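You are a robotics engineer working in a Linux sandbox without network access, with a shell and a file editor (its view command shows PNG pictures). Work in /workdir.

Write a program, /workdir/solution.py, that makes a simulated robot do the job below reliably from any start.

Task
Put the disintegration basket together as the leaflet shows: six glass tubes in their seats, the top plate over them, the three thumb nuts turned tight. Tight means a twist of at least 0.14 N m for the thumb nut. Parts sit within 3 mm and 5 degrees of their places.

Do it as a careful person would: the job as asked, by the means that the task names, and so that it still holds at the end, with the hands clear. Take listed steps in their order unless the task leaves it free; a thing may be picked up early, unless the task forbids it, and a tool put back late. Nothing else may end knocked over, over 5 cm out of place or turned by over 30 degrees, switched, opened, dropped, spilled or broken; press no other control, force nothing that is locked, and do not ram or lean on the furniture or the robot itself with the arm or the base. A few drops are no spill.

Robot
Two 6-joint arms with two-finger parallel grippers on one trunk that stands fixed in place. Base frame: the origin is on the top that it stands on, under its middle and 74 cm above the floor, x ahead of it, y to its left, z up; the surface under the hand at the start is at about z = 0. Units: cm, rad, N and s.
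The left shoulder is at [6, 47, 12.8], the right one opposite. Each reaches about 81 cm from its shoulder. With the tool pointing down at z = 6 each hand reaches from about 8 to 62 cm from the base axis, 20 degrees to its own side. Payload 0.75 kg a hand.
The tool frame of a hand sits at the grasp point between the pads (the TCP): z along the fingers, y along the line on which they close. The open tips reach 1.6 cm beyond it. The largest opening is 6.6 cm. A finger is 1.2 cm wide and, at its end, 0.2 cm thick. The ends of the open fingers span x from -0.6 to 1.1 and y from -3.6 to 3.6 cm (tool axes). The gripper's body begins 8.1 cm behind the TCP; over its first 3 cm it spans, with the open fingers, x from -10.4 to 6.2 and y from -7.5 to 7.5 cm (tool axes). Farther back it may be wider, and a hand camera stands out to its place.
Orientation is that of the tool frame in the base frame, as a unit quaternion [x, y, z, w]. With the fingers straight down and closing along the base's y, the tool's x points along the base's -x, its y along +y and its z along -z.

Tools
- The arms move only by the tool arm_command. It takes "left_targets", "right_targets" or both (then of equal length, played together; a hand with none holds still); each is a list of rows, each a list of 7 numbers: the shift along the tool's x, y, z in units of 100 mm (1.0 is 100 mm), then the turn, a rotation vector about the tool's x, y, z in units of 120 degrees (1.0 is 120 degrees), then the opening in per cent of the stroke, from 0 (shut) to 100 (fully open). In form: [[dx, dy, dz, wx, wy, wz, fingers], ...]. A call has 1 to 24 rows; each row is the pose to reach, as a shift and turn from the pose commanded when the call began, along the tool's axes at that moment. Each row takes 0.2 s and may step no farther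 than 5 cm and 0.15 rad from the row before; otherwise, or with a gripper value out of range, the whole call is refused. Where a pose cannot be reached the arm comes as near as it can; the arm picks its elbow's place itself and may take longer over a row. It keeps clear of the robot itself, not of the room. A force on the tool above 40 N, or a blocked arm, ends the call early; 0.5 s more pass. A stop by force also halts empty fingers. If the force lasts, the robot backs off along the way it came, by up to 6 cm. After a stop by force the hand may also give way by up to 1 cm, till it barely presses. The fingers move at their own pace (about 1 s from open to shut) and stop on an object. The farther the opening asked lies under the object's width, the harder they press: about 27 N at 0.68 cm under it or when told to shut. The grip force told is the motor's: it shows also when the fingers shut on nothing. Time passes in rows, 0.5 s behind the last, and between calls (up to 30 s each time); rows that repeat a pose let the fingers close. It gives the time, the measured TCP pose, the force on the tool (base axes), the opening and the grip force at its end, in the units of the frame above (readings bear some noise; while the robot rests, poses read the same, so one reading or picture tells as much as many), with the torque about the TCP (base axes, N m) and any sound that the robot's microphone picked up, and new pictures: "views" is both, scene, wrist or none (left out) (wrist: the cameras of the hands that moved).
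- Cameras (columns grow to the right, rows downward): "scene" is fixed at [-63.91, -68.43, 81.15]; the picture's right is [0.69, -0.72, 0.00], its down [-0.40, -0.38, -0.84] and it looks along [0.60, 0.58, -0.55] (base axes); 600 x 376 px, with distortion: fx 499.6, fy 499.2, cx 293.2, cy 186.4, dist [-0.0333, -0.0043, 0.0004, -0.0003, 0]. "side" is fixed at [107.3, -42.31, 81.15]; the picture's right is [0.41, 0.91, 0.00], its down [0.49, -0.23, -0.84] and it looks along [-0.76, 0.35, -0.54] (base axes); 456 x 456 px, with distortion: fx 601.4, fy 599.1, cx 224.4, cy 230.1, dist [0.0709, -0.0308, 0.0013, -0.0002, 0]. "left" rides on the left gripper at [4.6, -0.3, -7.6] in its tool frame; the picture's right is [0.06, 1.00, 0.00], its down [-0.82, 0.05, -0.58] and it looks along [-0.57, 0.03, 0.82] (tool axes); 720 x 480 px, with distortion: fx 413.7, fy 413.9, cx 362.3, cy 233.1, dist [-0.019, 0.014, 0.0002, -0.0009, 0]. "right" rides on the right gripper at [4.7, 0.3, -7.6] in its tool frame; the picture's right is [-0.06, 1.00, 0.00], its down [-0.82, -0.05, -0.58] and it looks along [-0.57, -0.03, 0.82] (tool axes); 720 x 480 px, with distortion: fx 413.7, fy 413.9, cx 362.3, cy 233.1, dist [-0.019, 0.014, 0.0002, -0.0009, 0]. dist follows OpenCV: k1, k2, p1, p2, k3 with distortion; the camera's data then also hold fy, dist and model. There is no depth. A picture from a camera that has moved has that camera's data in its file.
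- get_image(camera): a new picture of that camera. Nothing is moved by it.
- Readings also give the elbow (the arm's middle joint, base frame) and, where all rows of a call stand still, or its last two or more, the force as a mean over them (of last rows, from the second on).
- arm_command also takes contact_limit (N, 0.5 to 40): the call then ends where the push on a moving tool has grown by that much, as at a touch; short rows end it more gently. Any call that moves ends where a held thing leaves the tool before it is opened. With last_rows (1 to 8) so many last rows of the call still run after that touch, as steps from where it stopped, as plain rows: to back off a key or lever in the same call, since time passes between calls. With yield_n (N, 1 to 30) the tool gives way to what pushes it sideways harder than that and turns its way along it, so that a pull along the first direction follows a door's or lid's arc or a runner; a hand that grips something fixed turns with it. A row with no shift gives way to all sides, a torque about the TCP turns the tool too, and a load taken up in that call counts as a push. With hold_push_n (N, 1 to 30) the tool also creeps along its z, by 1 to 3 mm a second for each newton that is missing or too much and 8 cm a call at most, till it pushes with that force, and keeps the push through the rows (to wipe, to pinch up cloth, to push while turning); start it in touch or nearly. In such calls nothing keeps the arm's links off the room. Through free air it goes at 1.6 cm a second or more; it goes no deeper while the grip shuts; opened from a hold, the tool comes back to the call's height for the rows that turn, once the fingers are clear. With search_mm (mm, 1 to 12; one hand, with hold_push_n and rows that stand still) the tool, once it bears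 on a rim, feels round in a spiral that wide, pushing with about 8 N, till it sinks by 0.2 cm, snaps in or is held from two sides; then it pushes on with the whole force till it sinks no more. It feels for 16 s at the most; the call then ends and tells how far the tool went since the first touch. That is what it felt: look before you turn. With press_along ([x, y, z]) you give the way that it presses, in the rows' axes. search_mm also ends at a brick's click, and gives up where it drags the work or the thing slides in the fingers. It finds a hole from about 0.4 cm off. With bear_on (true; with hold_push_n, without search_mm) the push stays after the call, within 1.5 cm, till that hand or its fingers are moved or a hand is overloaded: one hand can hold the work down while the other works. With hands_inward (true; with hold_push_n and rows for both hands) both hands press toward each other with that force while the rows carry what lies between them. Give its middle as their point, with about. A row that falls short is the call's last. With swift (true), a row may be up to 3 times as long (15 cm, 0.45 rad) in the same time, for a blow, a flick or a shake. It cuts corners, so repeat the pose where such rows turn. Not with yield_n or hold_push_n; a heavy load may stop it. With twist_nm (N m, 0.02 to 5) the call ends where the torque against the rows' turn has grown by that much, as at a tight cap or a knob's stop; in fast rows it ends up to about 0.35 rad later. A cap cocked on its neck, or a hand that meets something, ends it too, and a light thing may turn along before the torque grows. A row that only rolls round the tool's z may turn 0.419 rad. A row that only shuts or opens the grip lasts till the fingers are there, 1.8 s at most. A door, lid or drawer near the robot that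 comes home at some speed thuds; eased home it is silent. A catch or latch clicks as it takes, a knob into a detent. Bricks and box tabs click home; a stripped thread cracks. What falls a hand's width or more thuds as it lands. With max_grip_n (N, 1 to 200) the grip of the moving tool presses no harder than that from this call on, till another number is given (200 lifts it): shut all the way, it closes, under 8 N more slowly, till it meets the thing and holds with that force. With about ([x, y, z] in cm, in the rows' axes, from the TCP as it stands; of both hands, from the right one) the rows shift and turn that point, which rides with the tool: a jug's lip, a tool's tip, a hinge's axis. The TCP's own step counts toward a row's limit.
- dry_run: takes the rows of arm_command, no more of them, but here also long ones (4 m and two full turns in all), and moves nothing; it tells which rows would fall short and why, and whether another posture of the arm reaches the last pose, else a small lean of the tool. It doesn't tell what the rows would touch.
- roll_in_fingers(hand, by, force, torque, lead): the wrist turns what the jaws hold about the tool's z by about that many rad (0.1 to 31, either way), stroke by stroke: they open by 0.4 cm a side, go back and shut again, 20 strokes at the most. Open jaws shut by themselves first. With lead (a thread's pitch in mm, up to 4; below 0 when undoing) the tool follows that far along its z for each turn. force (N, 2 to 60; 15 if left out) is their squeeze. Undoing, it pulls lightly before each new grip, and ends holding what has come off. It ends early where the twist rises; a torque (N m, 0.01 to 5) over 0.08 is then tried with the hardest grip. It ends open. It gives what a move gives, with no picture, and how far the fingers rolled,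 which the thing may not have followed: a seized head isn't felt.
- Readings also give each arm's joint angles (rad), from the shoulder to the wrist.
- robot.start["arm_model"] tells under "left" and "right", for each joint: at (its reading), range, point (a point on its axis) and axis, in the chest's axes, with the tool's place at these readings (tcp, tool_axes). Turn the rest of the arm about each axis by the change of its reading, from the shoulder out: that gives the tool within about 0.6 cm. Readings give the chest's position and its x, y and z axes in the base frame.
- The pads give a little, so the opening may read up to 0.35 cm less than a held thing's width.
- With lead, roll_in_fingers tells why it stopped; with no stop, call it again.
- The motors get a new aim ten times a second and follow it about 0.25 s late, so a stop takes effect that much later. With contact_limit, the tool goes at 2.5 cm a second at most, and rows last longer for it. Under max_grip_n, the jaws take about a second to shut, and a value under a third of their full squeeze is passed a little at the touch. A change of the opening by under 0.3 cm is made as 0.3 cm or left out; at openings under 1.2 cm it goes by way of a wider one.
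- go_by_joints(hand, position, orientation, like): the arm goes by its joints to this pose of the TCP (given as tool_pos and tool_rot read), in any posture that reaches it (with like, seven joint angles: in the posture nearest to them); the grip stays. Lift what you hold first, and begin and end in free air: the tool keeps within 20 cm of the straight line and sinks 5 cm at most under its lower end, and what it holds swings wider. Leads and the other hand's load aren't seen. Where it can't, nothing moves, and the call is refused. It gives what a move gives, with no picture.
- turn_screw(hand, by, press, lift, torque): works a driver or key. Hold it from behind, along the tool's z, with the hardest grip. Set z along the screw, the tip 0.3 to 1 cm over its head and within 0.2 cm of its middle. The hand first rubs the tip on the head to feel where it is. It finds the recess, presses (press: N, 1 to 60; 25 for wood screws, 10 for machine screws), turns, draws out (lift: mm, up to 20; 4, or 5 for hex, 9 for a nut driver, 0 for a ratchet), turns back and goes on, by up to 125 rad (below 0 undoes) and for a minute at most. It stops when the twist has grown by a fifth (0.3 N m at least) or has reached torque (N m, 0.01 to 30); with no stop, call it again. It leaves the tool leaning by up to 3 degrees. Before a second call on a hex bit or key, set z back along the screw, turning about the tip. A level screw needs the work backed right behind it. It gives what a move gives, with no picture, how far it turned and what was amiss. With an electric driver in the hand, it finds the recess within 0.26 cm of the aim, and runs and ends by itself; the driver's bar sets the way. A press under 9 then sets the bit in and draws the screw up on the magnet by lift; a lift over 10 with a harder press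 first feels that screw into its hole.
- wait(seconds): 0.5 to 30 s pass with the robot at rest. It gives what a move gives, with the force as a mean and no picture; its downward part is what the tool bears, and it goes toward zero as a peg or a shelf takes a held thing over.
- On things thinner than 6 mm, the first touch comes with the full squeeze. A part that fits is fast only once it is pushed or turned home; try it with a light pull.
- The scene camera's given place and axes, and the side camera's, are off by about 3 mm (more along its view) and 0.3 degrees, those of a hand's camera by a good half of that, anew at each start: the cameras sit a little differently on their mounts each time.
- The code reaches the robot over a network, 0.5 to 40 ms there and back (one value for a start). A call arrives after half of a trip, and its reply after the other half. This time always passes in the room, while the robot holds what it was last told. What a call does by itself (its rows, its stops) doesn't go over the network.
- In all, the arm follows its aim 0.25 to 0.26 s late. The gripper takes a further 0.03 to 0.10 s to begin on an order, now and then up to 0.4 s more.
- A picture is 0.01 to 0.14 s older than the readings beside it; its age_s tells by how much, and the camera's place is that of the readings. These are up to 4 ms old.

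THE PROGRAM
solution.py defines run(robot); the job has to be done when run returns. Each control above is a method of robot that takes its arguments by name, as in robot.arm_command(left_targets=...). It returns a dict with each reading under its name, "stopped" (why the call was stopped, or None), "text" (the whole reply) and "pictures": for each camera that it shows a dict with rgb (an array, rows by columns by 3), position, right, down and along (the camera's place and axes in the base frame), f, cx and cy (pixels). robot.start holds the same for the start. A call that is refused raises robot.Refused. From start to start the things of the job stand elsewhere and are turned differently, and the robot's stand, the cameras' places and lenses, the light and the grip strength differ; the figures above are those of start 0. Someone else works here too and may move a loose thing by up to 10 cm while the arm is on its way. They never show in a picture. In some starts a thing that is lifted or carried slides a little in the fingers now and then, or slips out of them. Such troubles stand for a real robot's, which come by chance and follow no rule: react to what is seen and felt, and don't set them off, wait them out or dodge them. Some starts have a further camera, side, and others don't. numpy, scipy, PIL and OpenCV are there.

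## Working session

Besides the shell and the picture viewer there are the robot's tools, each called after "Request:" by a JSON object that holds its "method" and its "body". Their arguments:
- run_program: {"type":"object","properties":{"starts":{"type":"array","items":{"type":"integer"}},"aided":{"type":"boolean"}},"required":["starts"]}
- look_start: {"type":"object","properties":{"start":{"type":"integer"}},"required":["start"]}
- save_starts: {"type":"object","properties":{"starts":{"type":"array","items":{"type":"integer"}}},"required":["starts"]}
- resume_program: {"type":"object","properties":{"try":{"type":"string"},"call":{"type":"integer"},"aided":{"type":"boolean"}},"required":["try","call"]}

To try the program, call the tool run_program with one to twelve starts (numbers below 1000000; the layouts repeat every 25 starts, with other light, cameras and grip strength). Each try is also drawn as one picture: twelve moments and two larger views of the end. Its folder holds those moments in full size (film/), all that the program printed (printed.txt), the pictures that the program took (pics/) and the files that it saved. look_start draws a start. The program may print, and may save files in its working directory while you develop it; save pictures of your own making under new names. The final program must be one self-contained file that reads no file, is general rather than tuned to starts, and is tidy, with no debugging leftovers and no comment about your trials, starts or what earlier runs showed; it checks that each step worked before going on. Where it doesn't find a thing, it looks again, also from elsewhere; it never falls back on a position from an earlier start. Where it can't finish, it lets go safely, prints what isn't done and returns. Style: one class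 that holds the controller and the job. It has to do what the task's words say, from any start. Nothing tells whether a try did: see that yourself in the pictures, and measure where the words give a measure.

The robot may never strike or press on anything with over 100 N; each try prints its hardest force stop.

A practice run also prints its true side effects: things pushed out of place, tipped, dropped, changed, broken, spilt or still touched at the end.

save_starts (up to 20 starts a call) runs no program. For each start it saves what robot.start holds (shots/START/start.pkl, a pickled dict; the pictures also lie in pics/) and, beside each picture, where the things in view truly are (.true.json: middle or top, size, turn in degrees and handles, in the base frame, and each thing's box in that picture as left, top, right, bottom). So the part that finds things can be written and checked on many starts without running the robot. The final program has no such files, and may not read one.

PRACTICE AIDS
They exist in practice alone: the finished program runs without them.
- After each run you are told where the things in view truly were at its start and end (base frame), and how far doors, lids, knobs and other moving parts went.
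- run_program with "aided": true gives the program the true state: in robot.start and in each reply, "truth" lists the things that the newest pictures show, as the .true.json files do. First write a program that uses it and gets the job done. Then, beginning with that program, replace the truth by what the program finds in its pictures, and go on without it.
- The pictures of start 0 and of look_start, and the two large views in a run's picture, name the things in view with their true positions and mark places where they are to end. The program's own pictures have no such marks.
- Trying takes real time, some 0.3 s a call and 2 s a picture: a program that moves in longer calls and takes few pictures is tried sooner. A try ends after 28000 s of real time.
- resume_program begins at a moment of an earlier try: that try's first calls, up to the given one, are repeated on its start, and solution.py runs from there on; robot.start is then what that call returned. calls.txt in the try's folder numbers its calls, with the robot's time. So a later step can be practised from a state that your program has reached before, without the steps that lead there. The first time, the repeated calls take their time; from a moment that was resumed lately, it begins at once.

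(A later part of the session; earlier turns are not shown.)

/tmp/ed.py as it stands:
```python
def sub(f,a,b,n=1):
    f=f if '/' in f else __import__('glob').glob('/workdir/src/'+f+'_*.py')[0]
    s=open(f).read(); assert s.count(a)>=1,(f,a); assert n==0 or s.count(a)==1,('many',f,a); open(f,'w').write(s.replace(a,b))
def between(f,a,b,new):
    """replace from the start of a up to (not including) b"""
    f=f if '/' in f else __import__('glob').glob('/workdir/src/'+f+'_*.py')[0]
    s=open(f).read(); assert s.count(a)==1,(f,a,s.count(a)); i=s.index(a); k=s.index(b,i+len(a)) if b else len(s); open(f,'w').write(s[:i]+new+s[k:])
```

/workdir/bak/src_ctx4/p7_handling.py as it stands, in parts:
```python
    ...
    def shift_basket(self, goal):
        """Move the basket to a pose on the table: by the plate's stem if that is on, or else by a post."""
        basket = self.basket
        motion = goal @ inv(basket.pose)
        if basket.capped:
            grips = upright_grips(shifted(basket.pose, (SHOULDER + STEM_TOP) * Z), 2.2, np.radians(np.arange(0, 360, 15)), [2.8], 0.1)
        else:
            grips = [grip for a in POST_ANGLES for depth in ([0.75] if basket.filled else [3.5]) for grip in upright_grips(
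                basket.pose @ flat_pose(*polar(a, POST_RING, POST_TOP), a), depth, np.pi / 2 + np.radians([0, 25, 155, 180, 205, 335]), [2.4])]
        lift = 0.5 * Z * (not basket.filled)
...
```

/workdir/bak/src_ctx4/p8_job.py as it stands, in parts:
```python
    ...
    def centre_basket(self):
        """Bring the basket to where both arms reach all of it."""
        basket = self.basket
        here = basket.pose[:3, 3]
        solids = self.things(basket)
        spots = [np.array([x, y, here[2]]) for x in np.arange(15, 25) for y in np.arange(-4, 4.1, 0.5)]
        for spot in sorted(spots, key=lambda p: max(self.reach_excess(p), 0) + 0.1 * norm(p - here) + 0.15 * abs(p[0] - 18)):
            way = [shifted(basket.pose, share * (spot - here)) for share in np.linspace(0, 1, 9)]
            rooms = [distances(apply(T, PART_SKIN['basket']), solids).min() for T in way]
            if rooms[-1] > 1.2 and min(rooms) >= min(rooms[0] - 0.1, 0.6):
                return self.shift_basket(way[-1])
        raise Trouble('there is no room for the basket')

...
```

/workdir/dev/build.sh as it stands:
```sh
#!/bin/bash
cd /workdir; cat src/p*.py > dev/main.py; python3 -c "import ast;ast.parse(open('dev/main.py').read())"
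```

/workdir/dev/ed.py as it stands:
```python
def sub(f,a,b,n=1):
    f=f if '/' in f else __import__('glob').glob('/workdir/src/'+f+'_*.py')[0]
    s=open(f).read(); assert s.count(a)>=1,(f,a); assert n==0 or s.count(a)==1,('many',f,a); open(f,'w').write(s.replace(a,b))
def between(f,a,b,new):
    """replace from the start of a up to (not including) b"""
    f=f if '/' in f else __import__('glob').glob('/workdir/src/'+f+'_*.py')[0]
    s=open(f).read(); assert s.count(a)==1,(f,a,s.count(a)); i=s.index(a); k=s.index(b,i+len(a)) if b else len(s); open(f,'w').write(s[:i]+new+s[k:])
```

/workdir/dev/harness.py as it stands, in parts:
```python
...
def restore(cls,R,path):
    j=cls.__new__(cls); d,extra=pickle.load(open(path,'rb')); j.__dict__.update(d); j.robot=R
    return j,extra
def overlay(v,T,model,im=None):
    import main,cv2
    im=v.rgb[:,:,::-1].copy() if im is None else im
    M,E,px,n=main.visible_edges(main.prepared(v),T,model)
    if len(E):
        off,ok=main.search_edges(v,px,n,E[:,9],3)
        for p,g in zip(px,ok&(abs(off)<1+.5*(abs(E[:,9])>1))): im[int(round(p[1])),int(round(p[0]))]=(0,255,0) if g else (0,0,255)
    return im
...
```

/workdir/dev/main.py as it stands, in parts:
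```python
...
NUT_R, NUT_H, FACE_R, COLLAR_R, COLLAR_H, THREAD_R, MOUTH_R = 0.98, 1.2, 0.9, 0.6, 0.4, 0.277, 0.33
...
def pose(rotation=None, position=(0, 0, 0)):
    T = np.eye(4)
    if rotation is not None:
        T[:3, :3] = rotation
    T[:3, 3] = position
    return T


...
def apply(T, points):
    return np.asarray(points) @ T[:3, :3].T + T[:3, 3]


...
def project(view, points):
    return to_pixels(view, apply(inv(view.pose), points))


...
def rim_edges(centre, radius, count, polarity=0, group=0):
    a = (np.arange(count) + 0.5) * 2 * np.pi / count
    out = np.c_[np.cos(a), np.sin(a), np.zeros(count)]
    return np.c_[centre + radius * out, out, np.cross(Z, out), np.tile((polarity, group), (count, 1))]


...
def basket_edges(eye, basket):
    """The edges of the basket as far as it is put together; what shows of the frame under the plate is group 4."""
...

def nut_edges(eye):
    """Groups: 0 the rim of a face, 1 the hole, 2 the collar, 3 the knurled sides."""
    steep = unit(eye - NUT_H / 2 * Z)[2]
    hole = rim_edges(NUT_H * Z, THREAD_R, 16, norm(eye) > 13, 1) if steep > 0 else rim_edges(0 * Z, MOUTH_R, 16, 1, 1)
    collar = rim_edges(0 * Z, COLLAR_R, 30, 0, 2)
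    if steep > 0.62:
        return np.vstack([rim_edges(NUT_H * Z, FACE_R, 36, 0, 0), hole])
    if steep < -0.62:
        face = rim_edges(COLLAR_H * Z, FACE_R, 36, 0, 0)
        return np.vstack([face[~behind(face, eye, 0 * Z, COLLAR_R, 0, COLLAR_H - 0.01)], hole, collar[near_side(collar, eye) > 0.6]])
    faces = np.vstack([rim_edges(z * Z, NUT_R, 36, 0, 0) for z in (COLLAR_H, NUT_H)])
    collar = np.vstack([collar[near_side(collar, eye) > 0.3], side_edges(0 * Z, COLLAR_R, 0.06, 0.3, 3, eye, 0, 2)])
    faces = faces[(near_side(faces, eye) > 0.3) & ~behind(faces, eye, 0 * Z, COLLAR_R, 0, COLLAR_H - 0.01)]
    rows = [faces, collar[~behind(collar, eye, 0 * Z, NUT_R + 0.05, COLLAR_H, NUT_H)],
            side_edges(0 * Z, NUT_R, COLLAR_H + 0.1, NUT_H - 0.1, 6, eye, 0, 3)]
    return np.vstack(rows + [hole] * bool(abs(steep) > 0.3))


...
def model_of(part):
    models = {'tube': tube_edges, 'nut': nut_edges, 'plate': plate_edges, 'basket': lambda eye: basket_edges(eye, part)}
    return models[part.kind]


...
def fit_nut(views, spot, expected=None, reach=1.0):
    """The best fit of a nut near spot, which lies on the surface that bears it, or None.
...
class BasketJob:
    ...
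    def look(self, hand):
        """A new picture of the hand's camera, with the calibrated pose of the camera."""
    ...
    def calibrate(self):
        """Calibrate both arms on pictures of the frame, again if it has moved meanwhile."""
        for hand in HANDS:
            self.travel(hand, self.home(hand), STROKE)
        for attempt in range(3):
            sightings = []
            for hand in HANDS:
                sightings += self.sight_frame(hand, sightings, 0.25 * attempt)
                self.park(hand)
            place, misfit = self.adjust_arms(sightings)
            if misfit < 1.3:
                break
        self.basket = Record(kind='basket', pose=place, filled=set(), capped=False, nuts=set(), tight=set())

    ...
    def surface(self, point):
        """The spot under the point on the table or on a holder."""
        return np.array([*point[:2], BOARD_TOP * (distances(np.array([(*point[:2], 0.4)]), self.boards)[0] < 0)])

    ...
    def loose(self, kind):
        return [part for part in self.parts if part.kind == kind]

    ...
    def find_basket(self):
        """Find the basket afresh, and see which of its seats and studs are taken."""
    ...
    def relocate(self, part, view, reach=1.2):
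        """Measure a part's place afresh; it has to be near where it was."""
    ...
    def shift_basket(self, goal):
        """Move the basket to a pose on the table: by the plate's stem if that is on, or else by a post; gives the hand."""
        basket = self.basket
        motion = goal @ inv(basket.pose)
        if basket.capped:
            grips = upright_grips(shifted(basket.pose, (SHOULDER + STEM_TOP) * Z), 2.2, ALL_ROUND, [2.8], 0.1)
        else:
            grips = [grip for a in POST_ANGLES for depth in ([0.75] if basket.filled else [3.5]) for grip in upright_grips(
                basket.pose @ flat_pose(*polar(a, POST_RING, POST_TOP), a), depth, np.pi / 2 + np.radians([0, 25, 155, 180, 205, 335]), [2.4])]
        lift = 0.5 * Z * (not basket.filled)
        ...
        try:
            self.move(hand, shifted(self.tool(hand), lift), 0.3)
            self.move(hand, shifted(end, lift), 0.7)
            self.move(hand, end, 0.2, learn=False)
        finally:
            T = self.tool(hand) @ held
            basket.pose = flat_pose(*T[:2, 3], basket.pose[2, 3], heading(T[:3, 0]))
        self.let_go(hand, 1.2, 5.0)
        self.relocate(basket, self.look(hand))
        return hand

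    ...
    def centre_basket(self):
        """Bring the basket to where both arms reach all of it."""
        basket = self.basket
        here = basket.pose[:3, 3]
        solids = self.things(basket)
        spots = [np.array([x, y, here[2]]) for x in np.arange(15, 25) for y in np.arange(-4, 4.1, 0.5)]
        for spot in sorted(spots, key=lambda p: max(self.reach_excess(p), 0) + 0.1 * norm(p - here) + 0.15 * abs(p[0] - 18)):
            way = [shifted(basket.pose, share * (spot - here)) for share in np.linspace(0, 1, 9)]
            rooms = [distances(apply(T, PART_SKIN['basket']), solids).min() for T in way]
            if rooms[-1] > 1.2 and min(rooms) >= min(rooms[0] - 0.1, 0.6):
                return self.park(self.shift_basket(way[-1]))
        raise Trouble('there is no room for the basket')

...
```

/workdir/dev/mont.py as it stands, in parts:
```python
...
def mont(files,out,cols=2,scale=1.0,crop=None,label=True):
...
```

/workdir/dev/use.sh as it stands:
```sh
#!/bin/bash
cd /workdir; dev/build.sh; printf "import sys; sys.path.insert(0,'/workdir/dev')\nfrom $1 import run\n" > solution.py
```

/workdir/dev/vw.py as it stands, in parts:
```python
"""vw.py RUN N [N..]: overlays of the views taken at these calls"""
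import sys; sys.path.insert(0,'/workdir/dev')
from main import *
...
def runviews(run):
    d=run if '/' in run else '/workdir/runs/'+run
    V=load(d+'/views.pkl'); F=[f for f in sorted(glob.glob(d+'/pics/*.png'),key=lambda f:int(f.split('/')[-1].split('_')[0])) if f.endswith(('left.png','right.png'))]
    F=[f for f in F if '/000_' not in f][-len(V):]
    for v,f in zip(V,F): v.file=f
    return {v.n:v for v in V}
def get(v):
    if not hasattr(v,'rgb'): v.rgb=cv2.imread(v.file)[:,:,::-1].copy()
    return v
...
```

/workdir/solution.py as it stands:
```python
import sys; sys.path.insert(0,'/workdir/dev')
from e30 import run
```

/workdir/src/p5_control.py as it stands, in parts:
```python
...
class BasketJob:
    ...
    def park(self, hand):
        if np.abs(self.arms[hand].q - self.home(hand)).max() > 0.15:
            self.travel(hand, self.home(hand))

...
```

```bash
cd /workdir; cat > /tmp/e.py <<'EOF'
import sys; sys.path.insert(0,'/workdir/dev')
from ed import *
sub('p3','''def nut_edges(eye):
    """Groups: 0 the rim of a face, 1 the hole, 2 the collar, 3 the knurled sides."""''','''def nut_edges(eye, dark_hole=True):
    """Groups: 0 the rim of a face, 1 the hole, 2 the collar, 3 the knurled sides."""''')
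sub('p3',"    hole = rim_edges(NUT_H * Z, THREAD_R, 16, norm(eye) > 13, 1) if steep > 0 else rim_edges(0 * Z, MOUTH_R, 16, 1, 1)\n",
"    dark = dark_hole and norm(eye) > 13\n    hole = rim_edges(NUT_H * Z, THREAD_R, 16, dark, 1) if steep > 0 else rim_edges(0 * Z, MOUTH_R, 16, dark, 1)\n")
sub('p3',"""    models = {'tube': tube_edges, 'nut': nut_edges, 'plate': plate_edges, 'basket': lambda eye: basket_edges(eye, part)}
""","""    models = {'tube': tube_edges, 'nut': lambda eye: nut_edges(eye, abs(part.pose[2, 2]) > 0.9),
              'plate': plate_edges, 'basket': lambda eye: basket_edges(eye, part)}
""")
sub('p7',"        self.relocate(basket, self.look(hand))\n        return hand","        self.park(hand)\n        self.find_basket()")
sub('p7',"or else by a post; gives the hand.","or else by a post.")
sub('p8',"return self.park(self.shift_basket(way[-1]))","return self.shift_basket(way[-1])")
EOF
python3 /tmp/e.py; dev/build.sh; cat > dev/d2.py <<'EOF'
import sys; sys.path.insert(0,'/workdir/dev')
from vw import *
V=runviews('033_start6')
j,_=restore(BasketJob,None,'/workdir/runs/033_start6/ck_570.pkl')
nut=[p for p in j.loose('nut') if p.pose[0,3]<5][0]
fit=fit_nut([get(V[n]) for n in (572,574,576)],j.surface(apply(nut.pose,.8*Z)),nut.expected); print(apply(fit.pose,.6*Z),fit.pose[:3,2],fit.score)
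ims=[]
for n in (578,644,648):
    nut.pose=fit.pose; v=get(V[n]); f=j.relocate(nut,v); print(n,apply(f.pose,.6*Z),f.score,f.groups)
    im=overlay(v,f.pose,model_of(nut)); c=project(v,apply(f.pose,[.6*Z]))[0].astype(int)
    ims.append(cv2.resize(im[max(c[1]-60,0):c[1]+60,c[0]-60:c[0]+60],(360,360),interpolation=cv2.INTER_NEAREST))
mont.mont(ims,'/workdir/v/a.png',4,1.0)
EOF
python3 dev/d2.py
```

```text
[ -1.62 -19.38   0.92] [-0.94 -0.35  0.04] 0.6721706226350189
578 [ -1.7  -19.38   0.91] 0.7884615384615384 {0: np.float64(0.6944444444444444), 1: np.float64(1.0)}
644 [ -1.8  -19.4    0.93] 0.7307692307692307 {0: np.float64(0.6388888888888888), 1: np.float64(0.9375)}
648 [ -1.78 -19.38   0.9 ] 0.8653846153846154 {0: np.float64(0.8333333333333334), 1: np.float64(0.9375)}
```

```bash
cd /workdir; dev/use.sh e31
```

```text
(no output)
```

Request:
{"method": "run_program", "body": {"starts": [0,10,22,13,14,1,17,18], "aided": true}}

```text
start 0: the program ran to its end; ended at 1435 s after 1103 calls; force stops 0; side effects: none; picture: runs/034_start0/film.png
truly, at the start (base frame, cm): basket frame middle [18.9, 6.1, 4.6], turned 51.0 degrees; basket tube middle [10.4, 35.1, 3.9], turned -117.0 degrees; basket tube middle [17.6, 31.0, 4.7], turned 21.0 degrees; basket tube middle [19.8, 24.6, 4.7], turned -4.0 degrees; basket tube middle [23.9, 25.4, 4.7], turned -173.0 degrees; basket tube middle [16.6, 14.1, 1.8], turned 180.0 degrees; basket tube middle [14.8, 23.9, 4.7], turned 28.0 degrees; basket top plate middle [24.5, -13.9, 3.2], turned 163.0 degrees; thumb nut middle [8.4, -31.9, 0.6], turned 158.0 degrees; thumb nut middle [22.5, -31.0, 1.0], turned 174.0 degrees; thumb nut middle [15.5, -21.3, 1.4], turned -13.0 degrees; basket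 leaflet middle [49.1, -0.2, 13.3], turned -101.0 degrees; top plate holder middle [20.0, -20.5, 0.4], turned -90.0 degrees; basket tube holder middle [20.0, 28.5, 1.0], turned -90.0 degrees
truly, at the end (base frame, cm): basket frame middle [18.9, 1.0, 4.6], turned 138.0 degrees; basket tube middle [21.7, 1.8, 4.3], turned -105.0 degrees; basket tube middle [16.2, 0.1, 4.3], turned 14.0 degrees; basket tube middle [18.3, -1.9, 4.3], turned 144.0 degrees; basket tube middle [16.8, 2.9, 4.3], turned -161.0 degrees; basket tube middle [21.1, -1.0, 4.3], turned -123.0 degrees; basket tube middle [19.5, 3.8, 4.3], turned 83.0 degrees; basket top plate middle [18.9, 0.9, 9.9], turned -102.0 degrees; thumb nut middle [22.8, 0.1, 8.8], turned 66.0 degrees; thumb nut middle [34.3, -31.5, 1.0], turned -146.0 degrees; thumb nut middle [16.3, -1.9, 8.8], turned 148.0 degrees; top plate holder middle [20.0, -20.5, 0.4], turned -90.0 degrees; basket tube holder middle [20.0, 28.5, 1.0], turned -90.0 degrees; lens wipe box middle [64.0, -46.0, 3.5], turned -97.0 degrees; basket leaflet middle [49.1, -0.2, 13.3], turned -101.0 degrees
Looking again: the fingers missed the nut
Looking again: there is no clear way for the arm
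Looking again: the nut is not where it was
Looking again: the fingers missed the nut
END (6, True, {0, 1}, {0, 1}) troubles 5 calls 1103 sim 1435 real 2069 cpu 72

start 10: the program ran to its end; ended at 1199 s after 889 calls; force stops 0; side effects: none; picture: runs/034_start10/film.png
truly, at the start (base frame, cm): basket frame middle [24.9, -6.5, 4.6], turned -12.0 degrees; basket tube middle [8.1, 31.9, 3.9], turned -178.0 degrees; basket tube middle [15.7, 8.1, 3.9], turned 142.0 degrees; basket tube middle [28.9, 32.1, 1.3], turned -9.0 degrees; basket tube middle [23.6, 25.1, 4.7], turned -93.0 degrees; basket tube middle [21.9, 17.3, 4.7], turned -85.0 degrees; basket tube middle [25.2, 8.3, 3.9], turned -36.0 degrees; basket top plate middle [24.5, -19.4, 3.1], turned -103.0 degrees; thumb nut middle [18.4, -37.7, 1.0], turned -154.0 degrees; thumb nut middle [18.7, -41.2, 0.6], turned -6.0 degrees; thumb nut middle [35.3, -36.0, 0.6], turned -137.0 degrees; basket leaflet middle [44.0, -10.9, 13.3], turned -95.0 degrees; basket tube holder middle [19.7, 19.5, 1.0], turned -93.0 degrees; top plate holder middle [19.4, -25.7, 0.4], turned -68.0 degrees
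truly, at the end (base frame, cm): basket frame middle [8.5, -3.4, 4.6], turned 153.0 degrees; basket tube middle [11.0, -1.9, 4.3], turned -5.0 degrees; basket tube middle [11.1, -4.7, 4.3], turned -17.0 degrees; basket tube middle [6.1, -5.0, 4.3], turned 11.0 degrees; basket tube middle [8.4, -0.5, 4.3], turned 121.0 degrees; basket tube middle [8.7, -6.3, 4.3], turned 57.0 degrees; basket tube middle [6.0, -2.1, 4.3], turned -151.0 degrees; basket top plate middle [8.6, -3.4, 9.9], turned 33.0 degrees; thumb nut middle [18.4, -37.7, 1.0], turned -154.0 degrees; thumb nut middle [12.5, -3.2, 8.8], turned 128.0 degrees; thumb nut middle [6.7, -6.9, 9.3], turned -6.0 degrees; top plate holder middle [19.4, -25.7, 0.4], turned -68.0 degrees; basket tube holder middle [19.7, 19.5, 1.0], turned -93.0 degrees; basket leaflet middle [44.0, -10.9, 13.3], turned -95.0 degrees
Looking again: stopped in row 5 (left hand): the held thing left the tool; the commanded pose is now the measured one
Looking again: there is no clear way for the arm
Looking again: stopped in row 8 (right hand): the held thing left the tool; the commanded pose is now the measured one
Looking again: there is no room to move the basket
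END (6, True, {0, 1}, {1}) troubles 5 calls 889 sim 1199 real 1436 cpu 81

start 22: the program ran to its end; ended at 1593 s after 1217 calls; force stops 0; side effects: none; picture: runs/034_start22/film.png
truly, at the start (base frame, cm): basket frame middle [14.4, 8.4, 4.6], turned -113.0 degrees; basket tube middle [9.5, 32.3, 3.9], turned -92.0 degrees; basket tube middle [18.5, 30.6, 4.7], turned -171.0 degrees; basket tube middle [14.6, 17.6, 3.9], turned 169.0 degrees; basket tube middle [23.6, 34.3, 4.7], turned -90.0 degrees; basket tube middle [8.8, 27.4, 1.2], turned -88.0 degrees; basket tube middle [31.5, 27.1, 1.2], turned 91.0 degrees; basket top plate middle [12.6, -16.4, 3.0], turned -147.0 degrees; thumb nut middle [6.5, -29.5, 0.6], turned -106.0 degrees; thumb nut middle [24.4, -18.5, 1.4], turned -140.0 degrees; thumb nut middle [24.0, -24.0, 1.4], turned -90.0 degrees; basket leaflet middle [46.4, -6.6, 13.3], turned -92.0 degrees; top plate holder middle [20.0, -20.5, 0.4], turned -90.0 degrees; basket tube holder middle [20.0, 28.5, 1.0], turned -90.0 degrees; label tape roll middle [64.0, 54.0, 1.0], turned -90.0 degrees
truly, at the end (base frame, cm): basket frame middle [16.2, 5.0, 4.6], turned -111.0 degrees; basket tube middle [14.4, 7.3, 4.3], turned -177.0 degrees; basket tube middle [19.0, 5.5, 4.3], turned -76.0 degrees; basket tube middle [18.0, 2.8, 4.3], turned -106.0 degrees; basket tube middle [15.2, 2.3, 4.3], turned -93.0 degrees; basket tube middle [13.3, 4.6, 4.3], turned -136.0 degrees; basket tube middle [17.2, 7.7, 4.3], turned 117.0 degrees; basket top plate middle [16.2, 5.0, 9.9], turned -111.0 degrees; thumb nut middle [19.9, 3.6, 8.8], turned -81.0 degrees; thumb nut middle [15.6, 8.9, 8.8], turned 37.0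 degrees; thumb nut middle [13.1, 2.6, 8.8], turned -148.0 degrees; basket tube holder middle [20.0, 28.5, 1.0], turned -90.0 degrees; top plate holder middle [20.0, -20.5, 0.4], turned -90.0 degrees; basket leaflet middle [46.4, -6.6, 13.3], turned -92.0 degrees
Looking again: a tube does not stand in its seat
The basket is put together.
END (6, True, {0, 1, 2}, {0, 1, 2}) troubles 1 calls 1217 sim 1593 real 2571 cpu 59

start 13: the program ran to its end; ended at 1709 s after 1274 calls; force stops 0; side effects: none; picture: runs/034_start13/film.png
truly, at the start (base frame, cm): basket frame middle [19.7, -2.7, 4.6], turned -165.0 degrees; basket tube middle [3.2, 31.0, 3.9], turned -141.0 degrees; basket tube middle [10.7, 12.5, 3.9], turned 58.0 degrees; basket tube middle [18.6, 17.8, 4.7], turned 126.0 degrees; basket tube middle [18.6, 29.3, 4.7], turned -90.0 degrees; basket tube middle [20.6, 34.4, 3.9], turned -120.0 degrees; basket tube middle [21.3, 13.3, 3.9], turned -164.0 degrees; basket top plate middle [10.9, -18.8, 3.2], turned 177.0 degrees; thumb nut middle [8.2, -33.8, 1.4], turned -69.0 degrees; thumb nut middle [17.8, -35.2, 1.4], turned 57.0 degrees; thumb nut middle [14.4, -26.8, 1.4], turned -134.0 degrees; basket leaflet middle [41.6, -3.2, 13.3], turned -96.0 degrees; basket tube holder middle [15.0, 23.5, 1.0], turned -90.0 degrees; top plate holder middle [14.0, -26.4, 0.4], turned -89.0 degrees
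truly, at the end (base frame, cm): basket frame middle [19.9, 2.7, 4.6], turned 93.0 degrees; basket tube middle [22.3, 4.3, 4.3], turned 84.0 degrees; basket tube middle [22.5, 1.4, 4.3], turned -34.0 degrees; basket tube middle [20.1, -0.1, 4.3], turned 78.0 degrees; basket tube middle [17.3, 4.0, 4.3], turned -152.0 degrees; basket tube middle [19.7, 5.6, 4.3], turned -54.0 degrees; basket tube middle [17.5, 1.1, 4.3], turned -171.0 degrees; basket top plate middle [19.9, 2.7, 9.9], turned 93.0 degrees; thumb nut middle [22.1, -0.6, 8.8], turned -120.0 degrees; thumb nut middle [17.8, -35.2, 1.4], turned 57.0 degrees; thumb nut middle [21.7, 6.2, 8.8], turned -162.0 degrees; basket leaflet middle [41.6, -3.2, 13.3], turned -96.0 degrees; basket tube holder middle [14.9, 23.5, 1.0], turned -90.0 degrees; top plate holder middle [14.0, -26.4, 0.4], turned -89.0 degrees
Looking again: a nut does not sit on its stud
Looking again: a nut is not seen on its stud
Looking again: the fingers missed the nut
Looking again: a nut is not seen on its stud
END (6, True, {0, 2}, {0}) troubles 5 calls 1274 sim 1709 real 2443 cpu 73

start 14: the program ran to its end; ended at 2324 s after 1645 calls; force stops 0; side effects: db nut0 is still touched; picture: runs/034_start14/film.png
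truly, at the start (base frame, cm): basket frame middle [20.9, 5.5, 4.6], turned -111.0 degrees; basket tube middle [7.5, 34.1, 3.9], turned 92.0 degrees; basket tube middle [18.2, 14.3, 1.2], turned 178.0 degrees; basket tube middle [20.0, 34.1, 4.7], turned 167.0 degrees; basket tube middle [24.7, 17.9, 3.9], turned -134.0 degrees; basket tube middle [23.6, 28.5, 4.7], turned -90.0 degrees; basket tube middle [20.8, 39.3, 3.9], turned -87.0 degrees; basket top plate middle [21.6, -10.4, 3.2], turned -56.0 degrees; thumb nut middle [16.6, -31.5, 0.6], turned -98.0 degrees; thumb nut middle [19.6, -29.6, 0.6], turned -46.0 degrees; thumb nut middle [24.7, -26.7, 1.4], turned 110.0 degrees; basket leaflet middle [46.2, 9.8, 13.3], turned -79.0 degrees; top plate holder middle [21.7, -18.0, 0.4], turned -102.0 degrees; basket tube holder middle [20.0, 28.5, 1.0], turned -90.0 degrees
truly, at the end (base frame, cm): basket frame middle [18.2, 6.5, 4.6], turned -76.0 degrees; basket tube middle [17.5, 9.4, 4.3], turned -176.0 degrees; basket tube middle [15.4, 7.4, 4.3], turned -101.0 degrees; basket tube middle [20.3, 8.5, 4.3], turned 143.0 degrees; basket tube middle [18.9, 3.8, 4.3], turned 144.0 degrees; basket tube middle [21.0, 5.7, 4.3], turned -142.0 degrees; basket tube middle [16.1, 4.6, 4.3], turned -95.0 degrees; basket top plate middle [18.2, 6.5, 9.9], turned 44.0 degrees; thumb nut middle [15.5, 9.4, 8.8], turned 107.0 degrees; thumb nut middle [22.0, 7.5, 8.8], turned -147.0 degrees; thumb nut middle [17.1, 2.8, 8.8], turned 37.0 degrees; basket tube holder middle [20.0, 28.5, 1.0], turned -90.0 degrees; top plate holder middle [21.7, -18.0, 0.4], turned -102.0 degrees; basket leaflet middle [46.2, 9.8, 13.3], turned -79.0 degrees
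Looking again: there is no clear way for the arm
Looking again: stopped in row 6 (left hand): the held thing left the tool; the commanded pose is now the measured one
Looking again: there is no clear way for the arm
Looking again: there is no clear way for the arm
END (6, True, {0, 1, 2}, {0, 1}) troubles 5 calls 1645 sim 2324 real 3435 cpu 111

start 1: the program ran to its end; ended at 1643 s after 1190 calls; force stops 0; side effects: none; picture: runs/034_start1/film.png
truly, at the start (base frame, cm): basket frame middle [23.5, 9.5, 4.6], turned 28.0 degrees; basket tube middle [12.0, 32.9, 1.7], turned 49.0 degrees; basket tube middle [15.4, 28.8, 4.7], turned 45.0 degrees; basket tube middle [15.9, 14.2, 1.2], turned 1.0 degrees; basket tube middle [31.3, 38.5, 1.2], turned -72.0 degrees; basket tube middle [21.4, 34.1, 4.7], turned -126.0 degrees; basket tube middle [31.2, 31.4, 1.3], turned -87.0 degrees; basket top plate middle [18.1, -11.4, 3.2], turned -55.0 degrees; thumb nut middle [14.2, -31.1, 0.6], turned -164.0 degrees; thumb nut middle [18.2, -26.6, 1.4], turned -82.0 degrees; thumb nut middle [21.2, -22.2, 1.4], turned -82.0 degrees; basket leaflet middle [43.3, -0.3, 13.3], turned -93.0 degrees; top plate holder middle [16.8, -19.3, 0.4], turned -82.0 degrees; basket tube holder middle [20.4, 28.6, 1.0], turned -89.0 degrees
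truly, at the end (base frame, cm): basket frame middle [20.6, 4.4, 4.6], turned -170.0 degrees; basket tube middle [22.5, 2.2, 4.3], turned -84.0 degrees; basket tube middle [18.8, 6.7, 4.3], turned -41.0 degrees; basket tube middle [17.8, 3.9, 4.3], turned -133.0 degrees; basket tube middle [23.5, 4.9, 4.3], turned -56.0 degrees; basket tube middle [21.6, 7.1, 4.3], turned 72.0 degrees; basket tube middle [19.6, 1.8, 4.3], turned -2.0 degrees; basket top plate middle [20.6, 4.4, 9.9], turned 70.0 degrees; thumb nut middle [16.9, 5.8, 8.8], turned 27.0 degrees; thumb nut middle [21.3, 0.5, 8.8], turned -88.0 degrees; thumb nut middle [23.7, 7.0, 8.8], turned 33.0 degrees; basket tube holder middle [20.4, 28.6, 1.0], turned -89.0 degrees; top plate holder middle [16.8, -19.3, 0.4], turned -82.0 degrees; basket leaflet middle [43.3, -0.3, 13.3], turned -93.0 degrees
Looking again: stopped in row 8 (right hand): the held thing left the tool; the commanded pose is now the measured one
Looking again: stopped in row 7 (left hand): the held thing left the tool; the commanded pose is now the measured one
Looking again: stopped in row 6 (left hand): the held thing left the tool; the commanded pose is now the measured one
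The basket is put together.
END (6, True, {0, 1, 2}, {0, 1, 2}) troubles 3 calls 1190 sim 1643 real 2611 cpu 66

start 17: the program ran to its end; ended at 1276 s after 964 calls; force stops 0; side effects: none; picture: runs/034_start17/film.png
truly, at the start (base frame, cm): basket frame middle [14.9, 1.4, 4.6], turned -151.0 degrees; basket tube middle [18.0, 29.3, 4.7], turned -90.0 degrees; basket tube middle [29.4, 18.2, 2.7], turned -39.0 degrees; basket tube middle [24.6, 12.6, 3.9], turned 120.0 degrees; basket tube middle [24.8, 25.5, 4.7], turned -10.0 degrees; basket tube middle [8.3, 20.6, 1.2], turned 88.0 degrees; basket tube middle [19.2, 34.1, 3.9], turned -119.0 degrees; basket top plate middle [21.5, -24.8, 3.2], turned -97.0 degrees; thumb nut middle [7.5, -31.0, 0.6], turned 78.0 degrees; thumb nut middle [20.2, -36.2, 1.4], turned -97.0 degrees; thumb nut middle [25.6, -33.9, 1.4], turned -82.0 degrees; basket leaflet middle [40.9, 9.3, 13.3], turned -94.0 degrees; basket tube holder middle [20.0, 23.5, 1.0], turned -90.0 degrees; top plate holder middle [20.7, -28.8, 0.4], turned -97.0 degrees
truly, at the end (base frame, cm): basket frame middle [15.2, 2.7, 4.6], turned 104.0 degrees; basket tube middle [13.1, 0.6, 4.3], turned 114.0 degrees; basket tube middle [17.3, 4.6, 4.3], turned 128.0 degrees; basket tube middle [12.4, 3.5, 4.3], turned -81.0 degrees; basket tube middle [14.5, 5.4, 4.3], turned 105.0 degrees; basket tube middle [15.9, -0.2, 4.3], turned 22.0 degrees; basket tube middle [18.0, 1.9, 4.3], turned 100.0 degrees; basket top plate middle [15.2, 2.7, 9.8], turned -136.0 degrees; thumb nut middle [17.9, -0.2, 8.8], turned 94.0 degrees; thumb nut middle [16.3, 6.5, 8.8], turned 84.0 degrees; thumb nut middle [11.3, 1.7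, 8.8], turned -141.0 degrees; top plate holder middle [20.7, -28.8, 0.4], turned -97.0 degrees; basket tube holder middle [20.0, 23.5, 1.0], turned -90.0 degrees; basket leaflet middle [40.9, 9.3, 13.3], turned -94.0 degrees
The basket is put together.
END (6, True, {0, 1, 2}, {0, 1, 2}) troubles 0 calls 964 sim 1276 real 2245 cpu 47

start 18: the program ran to its end; ended at 1117 s after 850 calls; force stops 0; side effects: none; picture: runs/034_start18/film.png
truly, at the start (base frame, cm): basket frame middle [20.6, -0.5, 4.6], turned -14.0 degrees; basket tube middle [13.4, 34.4, 3.9], turned 34.0 degrees; basket tube middle [20.2, 24.0, 4.7], turned -152.0 degrees; basket tube middle [16.6, 15.2, 4.7], turned -173.0 degrees; basket tube middle [29.9, 21.3, 1.2], turned -90.0 degrees; basket tube middle [8.2, 24.9, 1.3], turned -86.0 degrees; basket tube middle [23.8, 13.0, 3.9], turned -53.0 degrees; basket top plate middle [23.0, -19.0, 3.2], turned 58.0 degrees; thumb nut middle [10.1, -31.0, 0.6], turned -5.0 degrees; thumb nut middle [21.6, -36.5, 0.6], turned 63.0 degrees; thumb nut middle [23.8, -30.4, 1.4], turned -140.0 degrees; basket leaflet middle [43.0, 6.1, 13.3], turned -92.0 degrees; basket tube holder middle [20.0, 23.5, 1.0], turned -90.0 degrees; top plate holder middle [21.2, -24.7, 0.4], turned -88.0 degrees
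truly, at the end (base frame, cm): basket frame middle [12.8, -7.9, 4.6], turned 132.0 degrees; basket tube middle [11.9, -10.6, 4.3], turned 87.0 degrees; basket tube middle [13.7, -5.1, 4.3], turned -100.0 degrees; basket tube middle [10.9, -5.8, 4.3], turned 21.0 degrees; basket tube middle [10.0, -8.5, 4.3], turned 68.0 degrees; basket tube middle [14.7, -10.1, 4.3], turned -11.0 degrees; basket tube middle [15.6, -7.3, 4.3], turned -16.0 degrees; basket top plate middle [12.8, -7.9, 9.9], turned -108.0 degrees; thumb nut middle [10.1, -31.0, 0.6], turned -5.0 degrees; thumb nut middle [21.6, -36.5, 0.6], turned 63.0 degrees; thumb nut middle [16.5, -9.1, 8.8], turned -21.0 degrees; top plate holder middle [21.1, -25.0, 0.4], turned -87.0 degrees; basket tube holder middle [20.0, 23.5, 1.0], turned -90.0 degrees; basket leaflet middle [43.0, 6.1, 13.3], turned -92.0 degrees
Looking again: the fingers missed the nut
Looking again: there is no clear way for the arm
Looking again: there is no clear way for the arm
Looking again: there is no clear way for the arm
END (6, True, {1}, set()) troubles 5 calls 850 sim 1117 real 1430 cpu 65
```

```bash
cd /workdir; for s in 0 10 13 14 18 22 1; do echo "== $s"; grep -E "TROUBLE|TEXT" runs/034_start$s/trace.txt | cut -c1-210; done
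```

```text
== 0
[727 896s] TROUBLE the fingers missed the nut ['next_nut:1867', 'turn_upright:1687', 'take:1621']
[907 1153s] TROUBLE there is no clear way for the arm ['tighten:1948', 'park:1345', 'travel:1332']
[966 1237s] TROUBLE the nut is not where it was ['next_nut:1867', 'turn_upright:1687', 'take:1617', 'reach_for:1603', 'relocate:1544']
[1035 1336s] TROUBLE the fingers missed the nut ['next_nut:1867', 'turn_upright:1687', 'take:1621']
[1103 1435s] TROUBLE the fingers missed the nut ['next_nut:1867', 'turn_upright:1687', 'take:1621']
== 10
[320 386s] TROUBLE stopped in row 5 (left hand): the held thing left the tool; the commanded pose is now the measured one ['next_tube:1829', 'stand_tube:1809', 'turn_upright:1687', 'take:1624', 'move:1179', 'fo
[485 604s] TROUBLE there is no clear way for the arm ['next_nut:1866', 'put_nut_on:1875', 'mate:1712', 'travel:1332']
[687 912s] TROUBLE stopped in row 8 (right hand): the held thing left the tool; the commanded pose is now the measured one ['tighten:1944', 'screw:1968', 'stroke:1954', 'roll:1248', 'command:1158']
[839 1126s] TROUBLE there is no room to move the basket ['tighten:1932', 'shift_basket:1743']
[889 1199s] TROUBLE there is no room to move the basket ['tighten:1932', 'shift_basket:1743']
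== 13
[497 544s]    TEXT ['heard: thud']
[499 546s] TROUBLE a nut does not sit on its stud ['next_nut:1866', 'put_nut_on:1883']
[573 655s] TROUBLE a nut is not seen on its stud ['tighten:1943', 'centre_on_nut:1917']
[920 1187s] TROUBLE the fingers missed the nut ['tighten:1944', 'screw:1970']
[1069 1418s] TROUBLE a nut is not seen on its stud ['tighten:1943', 'centre_on_nut:1917']
[1274 1709s] TROUBLE stopped in row 8 (right hand): the held thing left the tool; the commanded pose is now the measured one ['tighten:1944', 'screw:1968', 'stroke:1954', 'roll:1248', 'command:1158']
== 14
[786 1014s] TROUBLE there is no clear way for the arm ['tighten:1948', 'park:1345', 'travel:1332']
[1458 2063s] TROUBLE stopped in row 6 (left hand): the held thing left the tool; the commanded pose is now the measured one ['tighten:1944', 'screw:1968', 'stroke:1954', 'roll:1248', 'command:1158']
[1523 2154s] TROUBLE there is no clear way for the arm ['tighten:1942', 'travel:1332']
[1586 2241s] TROUBLE there is no clear way for the arm ['tighten:1942', 'travel:1332']
[1645 2324s] TROUBLE there is no clear way for the arm ['tighten:1942', 'travel:1332']
== 18
[603 758s] TROUBLE the fingers missed the nut ['tighten:1944', 'screw:1970']
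[664 858s] TROUBLE there is no clear way for the arm ['tighten:1942', 'travel:1332']
[728 947s] TROUBLE there is no clear way for the arm ['tighten:1942', 'travel:1332']
[786 1029s] TROUBLE there is no clear way for the arm ['tighten:1942', 'travel:1332']
[850 1117s] TROUBLE there is no clear way for the arm ['tighten:1942', 'travel:1332']
== 22
[358 400s] TROUBLE a tube does not stand in its seat ['next_tube:1827', 'insert_tube:1797']
== 1
[931 1274s] TROUBLE stopped in row 8 (right hand): the held thing left the tool; the commanded pose is now the measured one ['tighten:1944', 'screw:1968', 'stroke:1954', 'roll:1248', 'command:1158']
[1006 1380s] TROUBLE stopped in row 7 (left hand): the held thing left the tool; the commanded pose is now the measured one ['tighten:1944', 'screw:1968', 'stroke:1954', 'roll:1248', 'command:1158']
[1082 1491s] TROUBLE stopped in row 6 (left hand): the held thing left the tool; the commanded pose is now the measured one ['tighten:1944', 'screw:1968', 'stroke:1954', 'roll:1248', 'command:1158']
```

```bash
cd /workdir; sed -n '/True {1} set/,$p' runs/034_start18/trace.txt | grep -vE "stroke False ask 0.210 twist (-|0.0).* open 1.[789]" | cut -c1-170 | head -70
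```

```text
[658 847s] STEP 12 [0, 1, 2, 3, 4, 5] True {1} set() cpu 48
[658 847s]  tighten
[664 858s]   grip right 0.73 -> 0.79 [  9.22 -11.02  10.05]
[664 858s] TROUBLE there is no clear way for the arm ['tighten:1942', 'travel:1332']
[664 858s]  recover
[666 860s]   grip right 1.59 -> 1.58 [  9.19 -10.96  10.09]
[668 866s] survey
[716 928s]   see basket [12.91 -8.01  0.03] d [ 0.01 -0.01  0.01 -0.04] 0.75/280 err [ 0.13 -0.08  0.01] t0
[717 931s]   found 8 [('b', 12.9, -8.0, 4.6, 1.0), ('n', 9.9, -31.4, 0.6, 0.4099999964237213), ('n', 21.4, -36.9, 0.6, 0.3499999940395355)]
[717 931s] STEP 13 [0, 1, 2, 3, 4, 5] True {1} set() cpu 54
[717 931s]  tighten
[728 947s]   grip right 0.73 -> 0.79 [  9.2  -11.01   9.96]
[728 947s] TROUBLE there is no clear way for the arm ['tighten:1942', 'travel:1332']
[728 947s]  recover
[730 949s]   grip right 1.59 -> 1.58 [  9.2  -11.     9.97]
[732 956s] survey
[780 1016s]   see basket [12.92 -8.01  0.05] d [ 0.21  0.    0.05 -0.03] 0.76/286 err [ 0.13 -0.08  0.03] t0
[781 1019s]   found 8 [('b', 12.9, -8.0, 4.6, 1.0), ('n', 9.9, -31.4, 0.6, 0.4099999964237213), ('n', 21.4, -37.0, 0.6, 0.36000001430511475)]
[781 1019s] STEP 14 [0, 1, 2, 3, 4, 5] True {1} set() cpu 59
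[781 1019s]  tighten
[786 1029s]   grip right 0.73 -> 0.79 [  9.34 -11.04   9.93]
[786 1029s] TROUBLE there is no clear way for the arm ['tighten:1942', 'travel:1332']
[786 1029s]  recover
[788 1031s]   grip right 1.59 -> 1.58 [  9.36 -11.02   9.98]
[790 1037s] survey
[838 1098s]   see basket [12.92 -8.01  0.02] d [ 0.02 -0.01  0.06 -0.05] 0.77/284 err [ 0.13 -0.08 -0.01] t0
[839 1102s]   found 8 [('b', 12.9, -8.0, 4.6, 1.0), ('n', 9.9, -31.4, 0.6, 0.4099999964237213), ('n', 21.2, -37.0, 0.6, 0.3499999940395355)]
[839 1102s] STEP 15 [0, 1, 2, 3, 4, 5] True {1} set() cpu 65
[839 1102s]  tighten
[850 1117s]   grip right 0.73 -> 0.79 [  9.25 -11.12  10.03]
[850 1117s] TROUBLE there is no clear way for the arm ['tighten:1942', 'travel:1332']
```

```bash
cd /workdir; cat > dev/tt.sh <<'EOF'
#!/bin/bash
# tt.sh RUN FROM TO : trace between call numbers, without the easy strokes
awk -v a=$2 -v b=$3 '{n=substr($1,2)+0; if(n>=a&&n<=b)print}' /workdir/runs/$1/trace.txt | grep -vE "stroke False ask 0.210 twist (-|0.0).* open 1.[89]" | cut -c1-${4:-170}
EOF
chmod +x dev/tt.sh; dev/tt.sh 034_start18 480 660; echo; dev/tt.sh 034_start1 830 1190 | grep -vE "held|see |found|survey|recover"
```

```text
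[480 559s]   nut height 0.40 (([16.8, -1.8, 9.3], -162.0, 0), [([20.6, -0.7, 4.6], -13.0)])
[484 562s]   nut height 0.39 (([16.8, -1.8, 9.3], -162.0, 0), [([20.6, -0.7, 4.6], -13.0)])
[496 579s]   nut height 0.34 (([16.8, -2.2, 9.2], -78.0, 0), [([20.6, -1.0, 4.6], -12.0)])
[506 596s]   nut height 0.27 (([16.8, -2.7, 9.2], 7.0, 0), [([20.5, -1.3, 4.6], -10.0)])
[507 598s]   stroke False ask 0.210 twist 0.128 turned 1.59 open 1.88
[512 603s]   nut height 0.28 (([17.1, -3.2, 9.1], -84.0, 0), [([20.7, -1.7, 4.6], -8.0)])
[513 606s]   stroke False ask 0.195 twist 0.065 turned 1.60 open 1.82
[515 610s]   stroke False ask 0.195 twist 0.043 turned 1.58 open 1.88
[519 614s]   nut height 0.22 (([17.1, -3.6, 9.1], 93.0, 0), [([20.7, -2.0, 4.6], -6.0)])
[520 616s]   stroke False ask 0.195 twist 0.023 turned 1.59 open 1.82
[522 621s]   stroke False ask 0.195 twist 0.023 turned 1.59 open 1.88
[524 625s]   stroke False ask 0.195 twist 0.047 turned 1.59 open 1.85
[528 629s]   nut height 0.16 (([17.0, -3.9, 9.0], 180.0, 0), [([20.6, -2.3, 4.6], -6.0)])
[529 631s]   stroke False ask 0.195 twist 0.041 turned 1.59 open 1.85
[531 636s]   stroke False ask 0.195 twist 0.038 turned 1.59 open 1.88
[533 640s]   stroke False ask 0.195 twist 0.012 turned 1.59 open 1.82
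[537 644s]   nut height 0.10 (([16.8, -4.3, 9.0], -96.0, 0), [([20.4, -2.7, 4.6], -5.0)])
[538 647s]   stroke False ask 0.195 twist 0.080 turned 1.59 open 1.88
[540 651s]   stroke False ask 0.195 twist -0.010 turned 1.59 open 1.82
[542 656s]   stroke False ask 0.195 twist 0.050 turned 1.58 open 1.88
[546 659s]   nut height 0.05 (([16.8, -4.8, 8.9], -11.0, 0), [([20.4, -3.1, 4.6], -5.0)])
[547 662s]   stroke False ask 0.195 twist 0.033 turned 1.59 open 1.82
[549 666s]   stroke False ask 0.195 twist 0.029 turned 1.59 open 1.88
[551 672s]   stroke False ask 0.195 twist 0.090 turned 1.59 open 1.82
[556 676s]   nut height -0.04 (([16.8, -5.1, 8.9], 78.0, 0), [([20.4, -3.4, 4.6], -5.0)])
[557 678s]   stroke False ask 0.195 twist 0.050 turned 1.60 open 1.88
[559 683s]   stroke False ask 0.195 twist 0.075 turned 1.59 open 1.82
[561 688s]   stroke False ask 0.195 twist 0.132 turned 1.58 open 1.88
[565 691s]   nut height -0.06 (([17.2, -5.5, 8.8], 166.0, 0), [([20.4, -7.8, 4.6], -64.0)])
[566 694s]   stroke False ask 0.180 twist 0.069 turned 1.59 open 1.82
[568 700s]   stroke False ask 0.180 twist 0.074 turned 1.59 open 1.88
[570 705s]   stroke False ask 0.180 twist 0.081 turned 1.59 open 1.82
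[574 709s]   nut height -0.05 (([17.0, -5.9, 8.8], -100.0, 0), [([18.0, -2.0, 4.6], 46.0)])
[575 712s]   stroke False ask 0.180 twist 0.070 turned 1.59 open 1.88
[577 718s]   stroke False ask 0.180 twist 0.083 turned 1.58 open 1.82
[579 724s]   stroke False ask 0.180 twist 0.100 turned 1.59 open 1.88
[584 728s]   nut height -0.04 (([17.1, -6.4, 8.8], -10.0, 0), [([13.2, -5.7, 4.6], 140.0)])
[585 732s]   stroke False ask 0.180 twist 0.145 turned 1.58 open 1.82
[593 739s]   nut height -0.05 (([17.1, -6.8, 8.8], -100.0, 0), [([17.8, -2.9, 4.6], 51.0)])
[594 742s]   stroke False ask 0.165 twist 0.098 turned 1.59 open 1.88
[596 746s]   stroke False ask 0.165 twist 0.082 turned 1.59 open 1.82
[600 750s]   nut height -0.05 (([17.2, -7.1, 8.8], 78.0, 0), [([16.5, -11.0, 4.6], -130.0)])
[601 753s]   stroke False ask 0.165 twist 0.081 turned 1.59 open 1.88
[603 758s]   stroke False ask 0.165 twist 0.043 turned 1.59 open 0.0
[603 758s] TROUBLE the fingers missed the nut ['tighten:1944', 'screw:1970']
[603 758s]  recover
[605 760s]   grip right 0.80 -> 0.79 [17.5  -7.54 10.47]
[609 772s] survey
[657 844s]   see basket [12.91 -7.98  0.01] d [ 0.16 -0.02 -0.04 -0.03] 0.79/277 err [ 0.12 -0.06 -0.02] t0
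[658 847s]   found 8 [('b', 12.9, -8.0, 4.6, 1.0), ('n', 9.9, -31.4, 0.6, 0.41999998688697815), ('n', 21.4, -36.9, 0.6, 0.3499999940395355)]
[658 847s] STEP 12 [0, 1, 2, 3, 4, 5] True {1} set() cpu 48
[658 847s]  tighten

[832 1127s]   grip left 2.21 -> 2.2 [21.2   8.18 10.09]
[838 1137s]   nut height 0.45 (([15.7, 3.6, 9.3], 120.0, 0), [([19.7, 4.0, 4.6], -145.0)])
[844 1141s]   nut height 0.47 (([15.7, 3.6, 9.3], 120.0, 0), [([19.7, 3.9, 4.6], -145.0)])
[857 1159s]   nut height 0.42 (([15.8, 3.6, 9.2], -150.0, 0), [([19.8, 3.9, 4.6], -145.0)])
[867 1175s]   nut height 0.36 (([15.9, 3.7, 9.2], -62.0, 0), [([19.8, 4.0, 4.6], -147.0)])
[879 1192s]   nut height 0.30 (([15.9, 3.8, 9.1], 28.0, 0), [([19.9, 4.0, 4.6], -147.0)])
[890 1208s]   nut height 0.23 (([15.9, 4.2, 9.0], 119.0, 0), [([19.9, 4.3, 4.6], -149.0)])
[899 1222s]   nut height 0.16 (([16.0, 4.3, 9.0], -151.0, 0), [([20.0, 4.4, 4.6], -149.0)])
[911 1240s]   nut height 0.12 (([16.1, 4.3, 8.9], -62.0, 0), [([20.0, 4.4, 4.6], -148.0)])
[920 1255s]   nut height 0.04 (([16.2, 4.3, 8.9], 29.0, 0), [([20.1, 4.5, 4.6], -147.0)])
[925 1266s]   stroke False ask 0.210 twist 0.130 turned 1.58 open 1.89
[930 1271s]   nut height 0.00 (([16.2, 4.3, 8.8], 118.0, 0), [([20.1, 4.5, 4.6], -147.0)])
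[933 1276s]   grip left 3.00 -> 3.01 [21.25  8.18 10.03]
[936 1280s]   grip right 0.80 -> 0.81 [15.82  4.53 10.98]
[989 1356s] STEP 19 [0, 1, 2, 3, 4, 5] True {0, 1, 2} {0, 1} cpu 54
[989 1356s]  tighten
[995 1367s]   grip right 2.21 -> 2.2 [20.55  0.23  9.87]
[1001 1375s]   nut height 0.05 (([15.2, 4.8, 8.8], 66.0, 0), [([19.2, 4.4, 4.6], -155.0)])
[1005 1377s]   nut height 0.12 (([15.2, 4.8, 8.8], 66.0, 0), [([19.2, 4.4, 4.6], -155.0)])
[1008 1382s]   grip left 0.80 -> 0.81 [13.88  4.56 10.7 ]
[1011 1386s]   grip right 3.00 -> 3.01 [20.51  0.25 10.01]
[1066 1465s] STEP 20 [0, 1, 2, 3, 4, 5] True {0, 1, 2} {0, 1} cpu 60
[1066 1465s]  tighten
[1071 1475s]   grip right 2.21 -> 2.2 [19.67  1.36  9.98]
[1076 1481s]   nut height 0.03 (([14.5, 6.1, 8.8], 49.0, 0), [([18.4, 5.5, 4.6], -160.0)])
[1079 1483s]   nut height 0.02 (([14.5, 6.1, 8.8], 49.0, 0), [([18.4, 5.5, 4.6], -160.0)])
[1080 1487s]   stroke False ask 0.210 twist 0.105 turned -1.58 open 1.89
[1084 1493s]   grip left 0.80 -> 0.81 [13.56  6.31 10.26]
[1087 1497s]   grip right 3.00 -> 3.01 [19.76  1.31 10.13]
[1141 1574s] STEP 21 [0, 1, 2, 3, 4, 5] True {0, 1, 2} {0, 1} cpu 65
[1141 1574s]  tighten
[1149 1586s]   grip right 2.21 -> 2.2 [21.17  0.27  9.85]
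[1153 1592s]   nut height 0.14 (([16.4, 5.8, 8.8], 34.0, 0), [([20.2, 4.8, 4.6], -165.0)])
[1159 1596s]   nut height 0.03 (([16.4, 5.8, 8.8], 34.0, 0), [([20.2, 4.8, 4.6], -165.0)])
[1160 1598s]   stroke True ask 0.210 twist -0.050 turned -0.20 open 1.8
[1162 1600s]   grip left 2.80 -> 2.79 [16.54  5.74 10.48]
[1169 1606s]   nut height 0.03 (([16.9, 5.8, 8.8], 27.0, 0), [([20.6, 4.4, 4.6], -170.0)])
[1171 1608s]   grip left 3.79 -> 3.81 [16.07  5.88 10.26]
[1176 1616s]   grip right 3.20 -> 3.19 [20.72  0.47  9.96]
```

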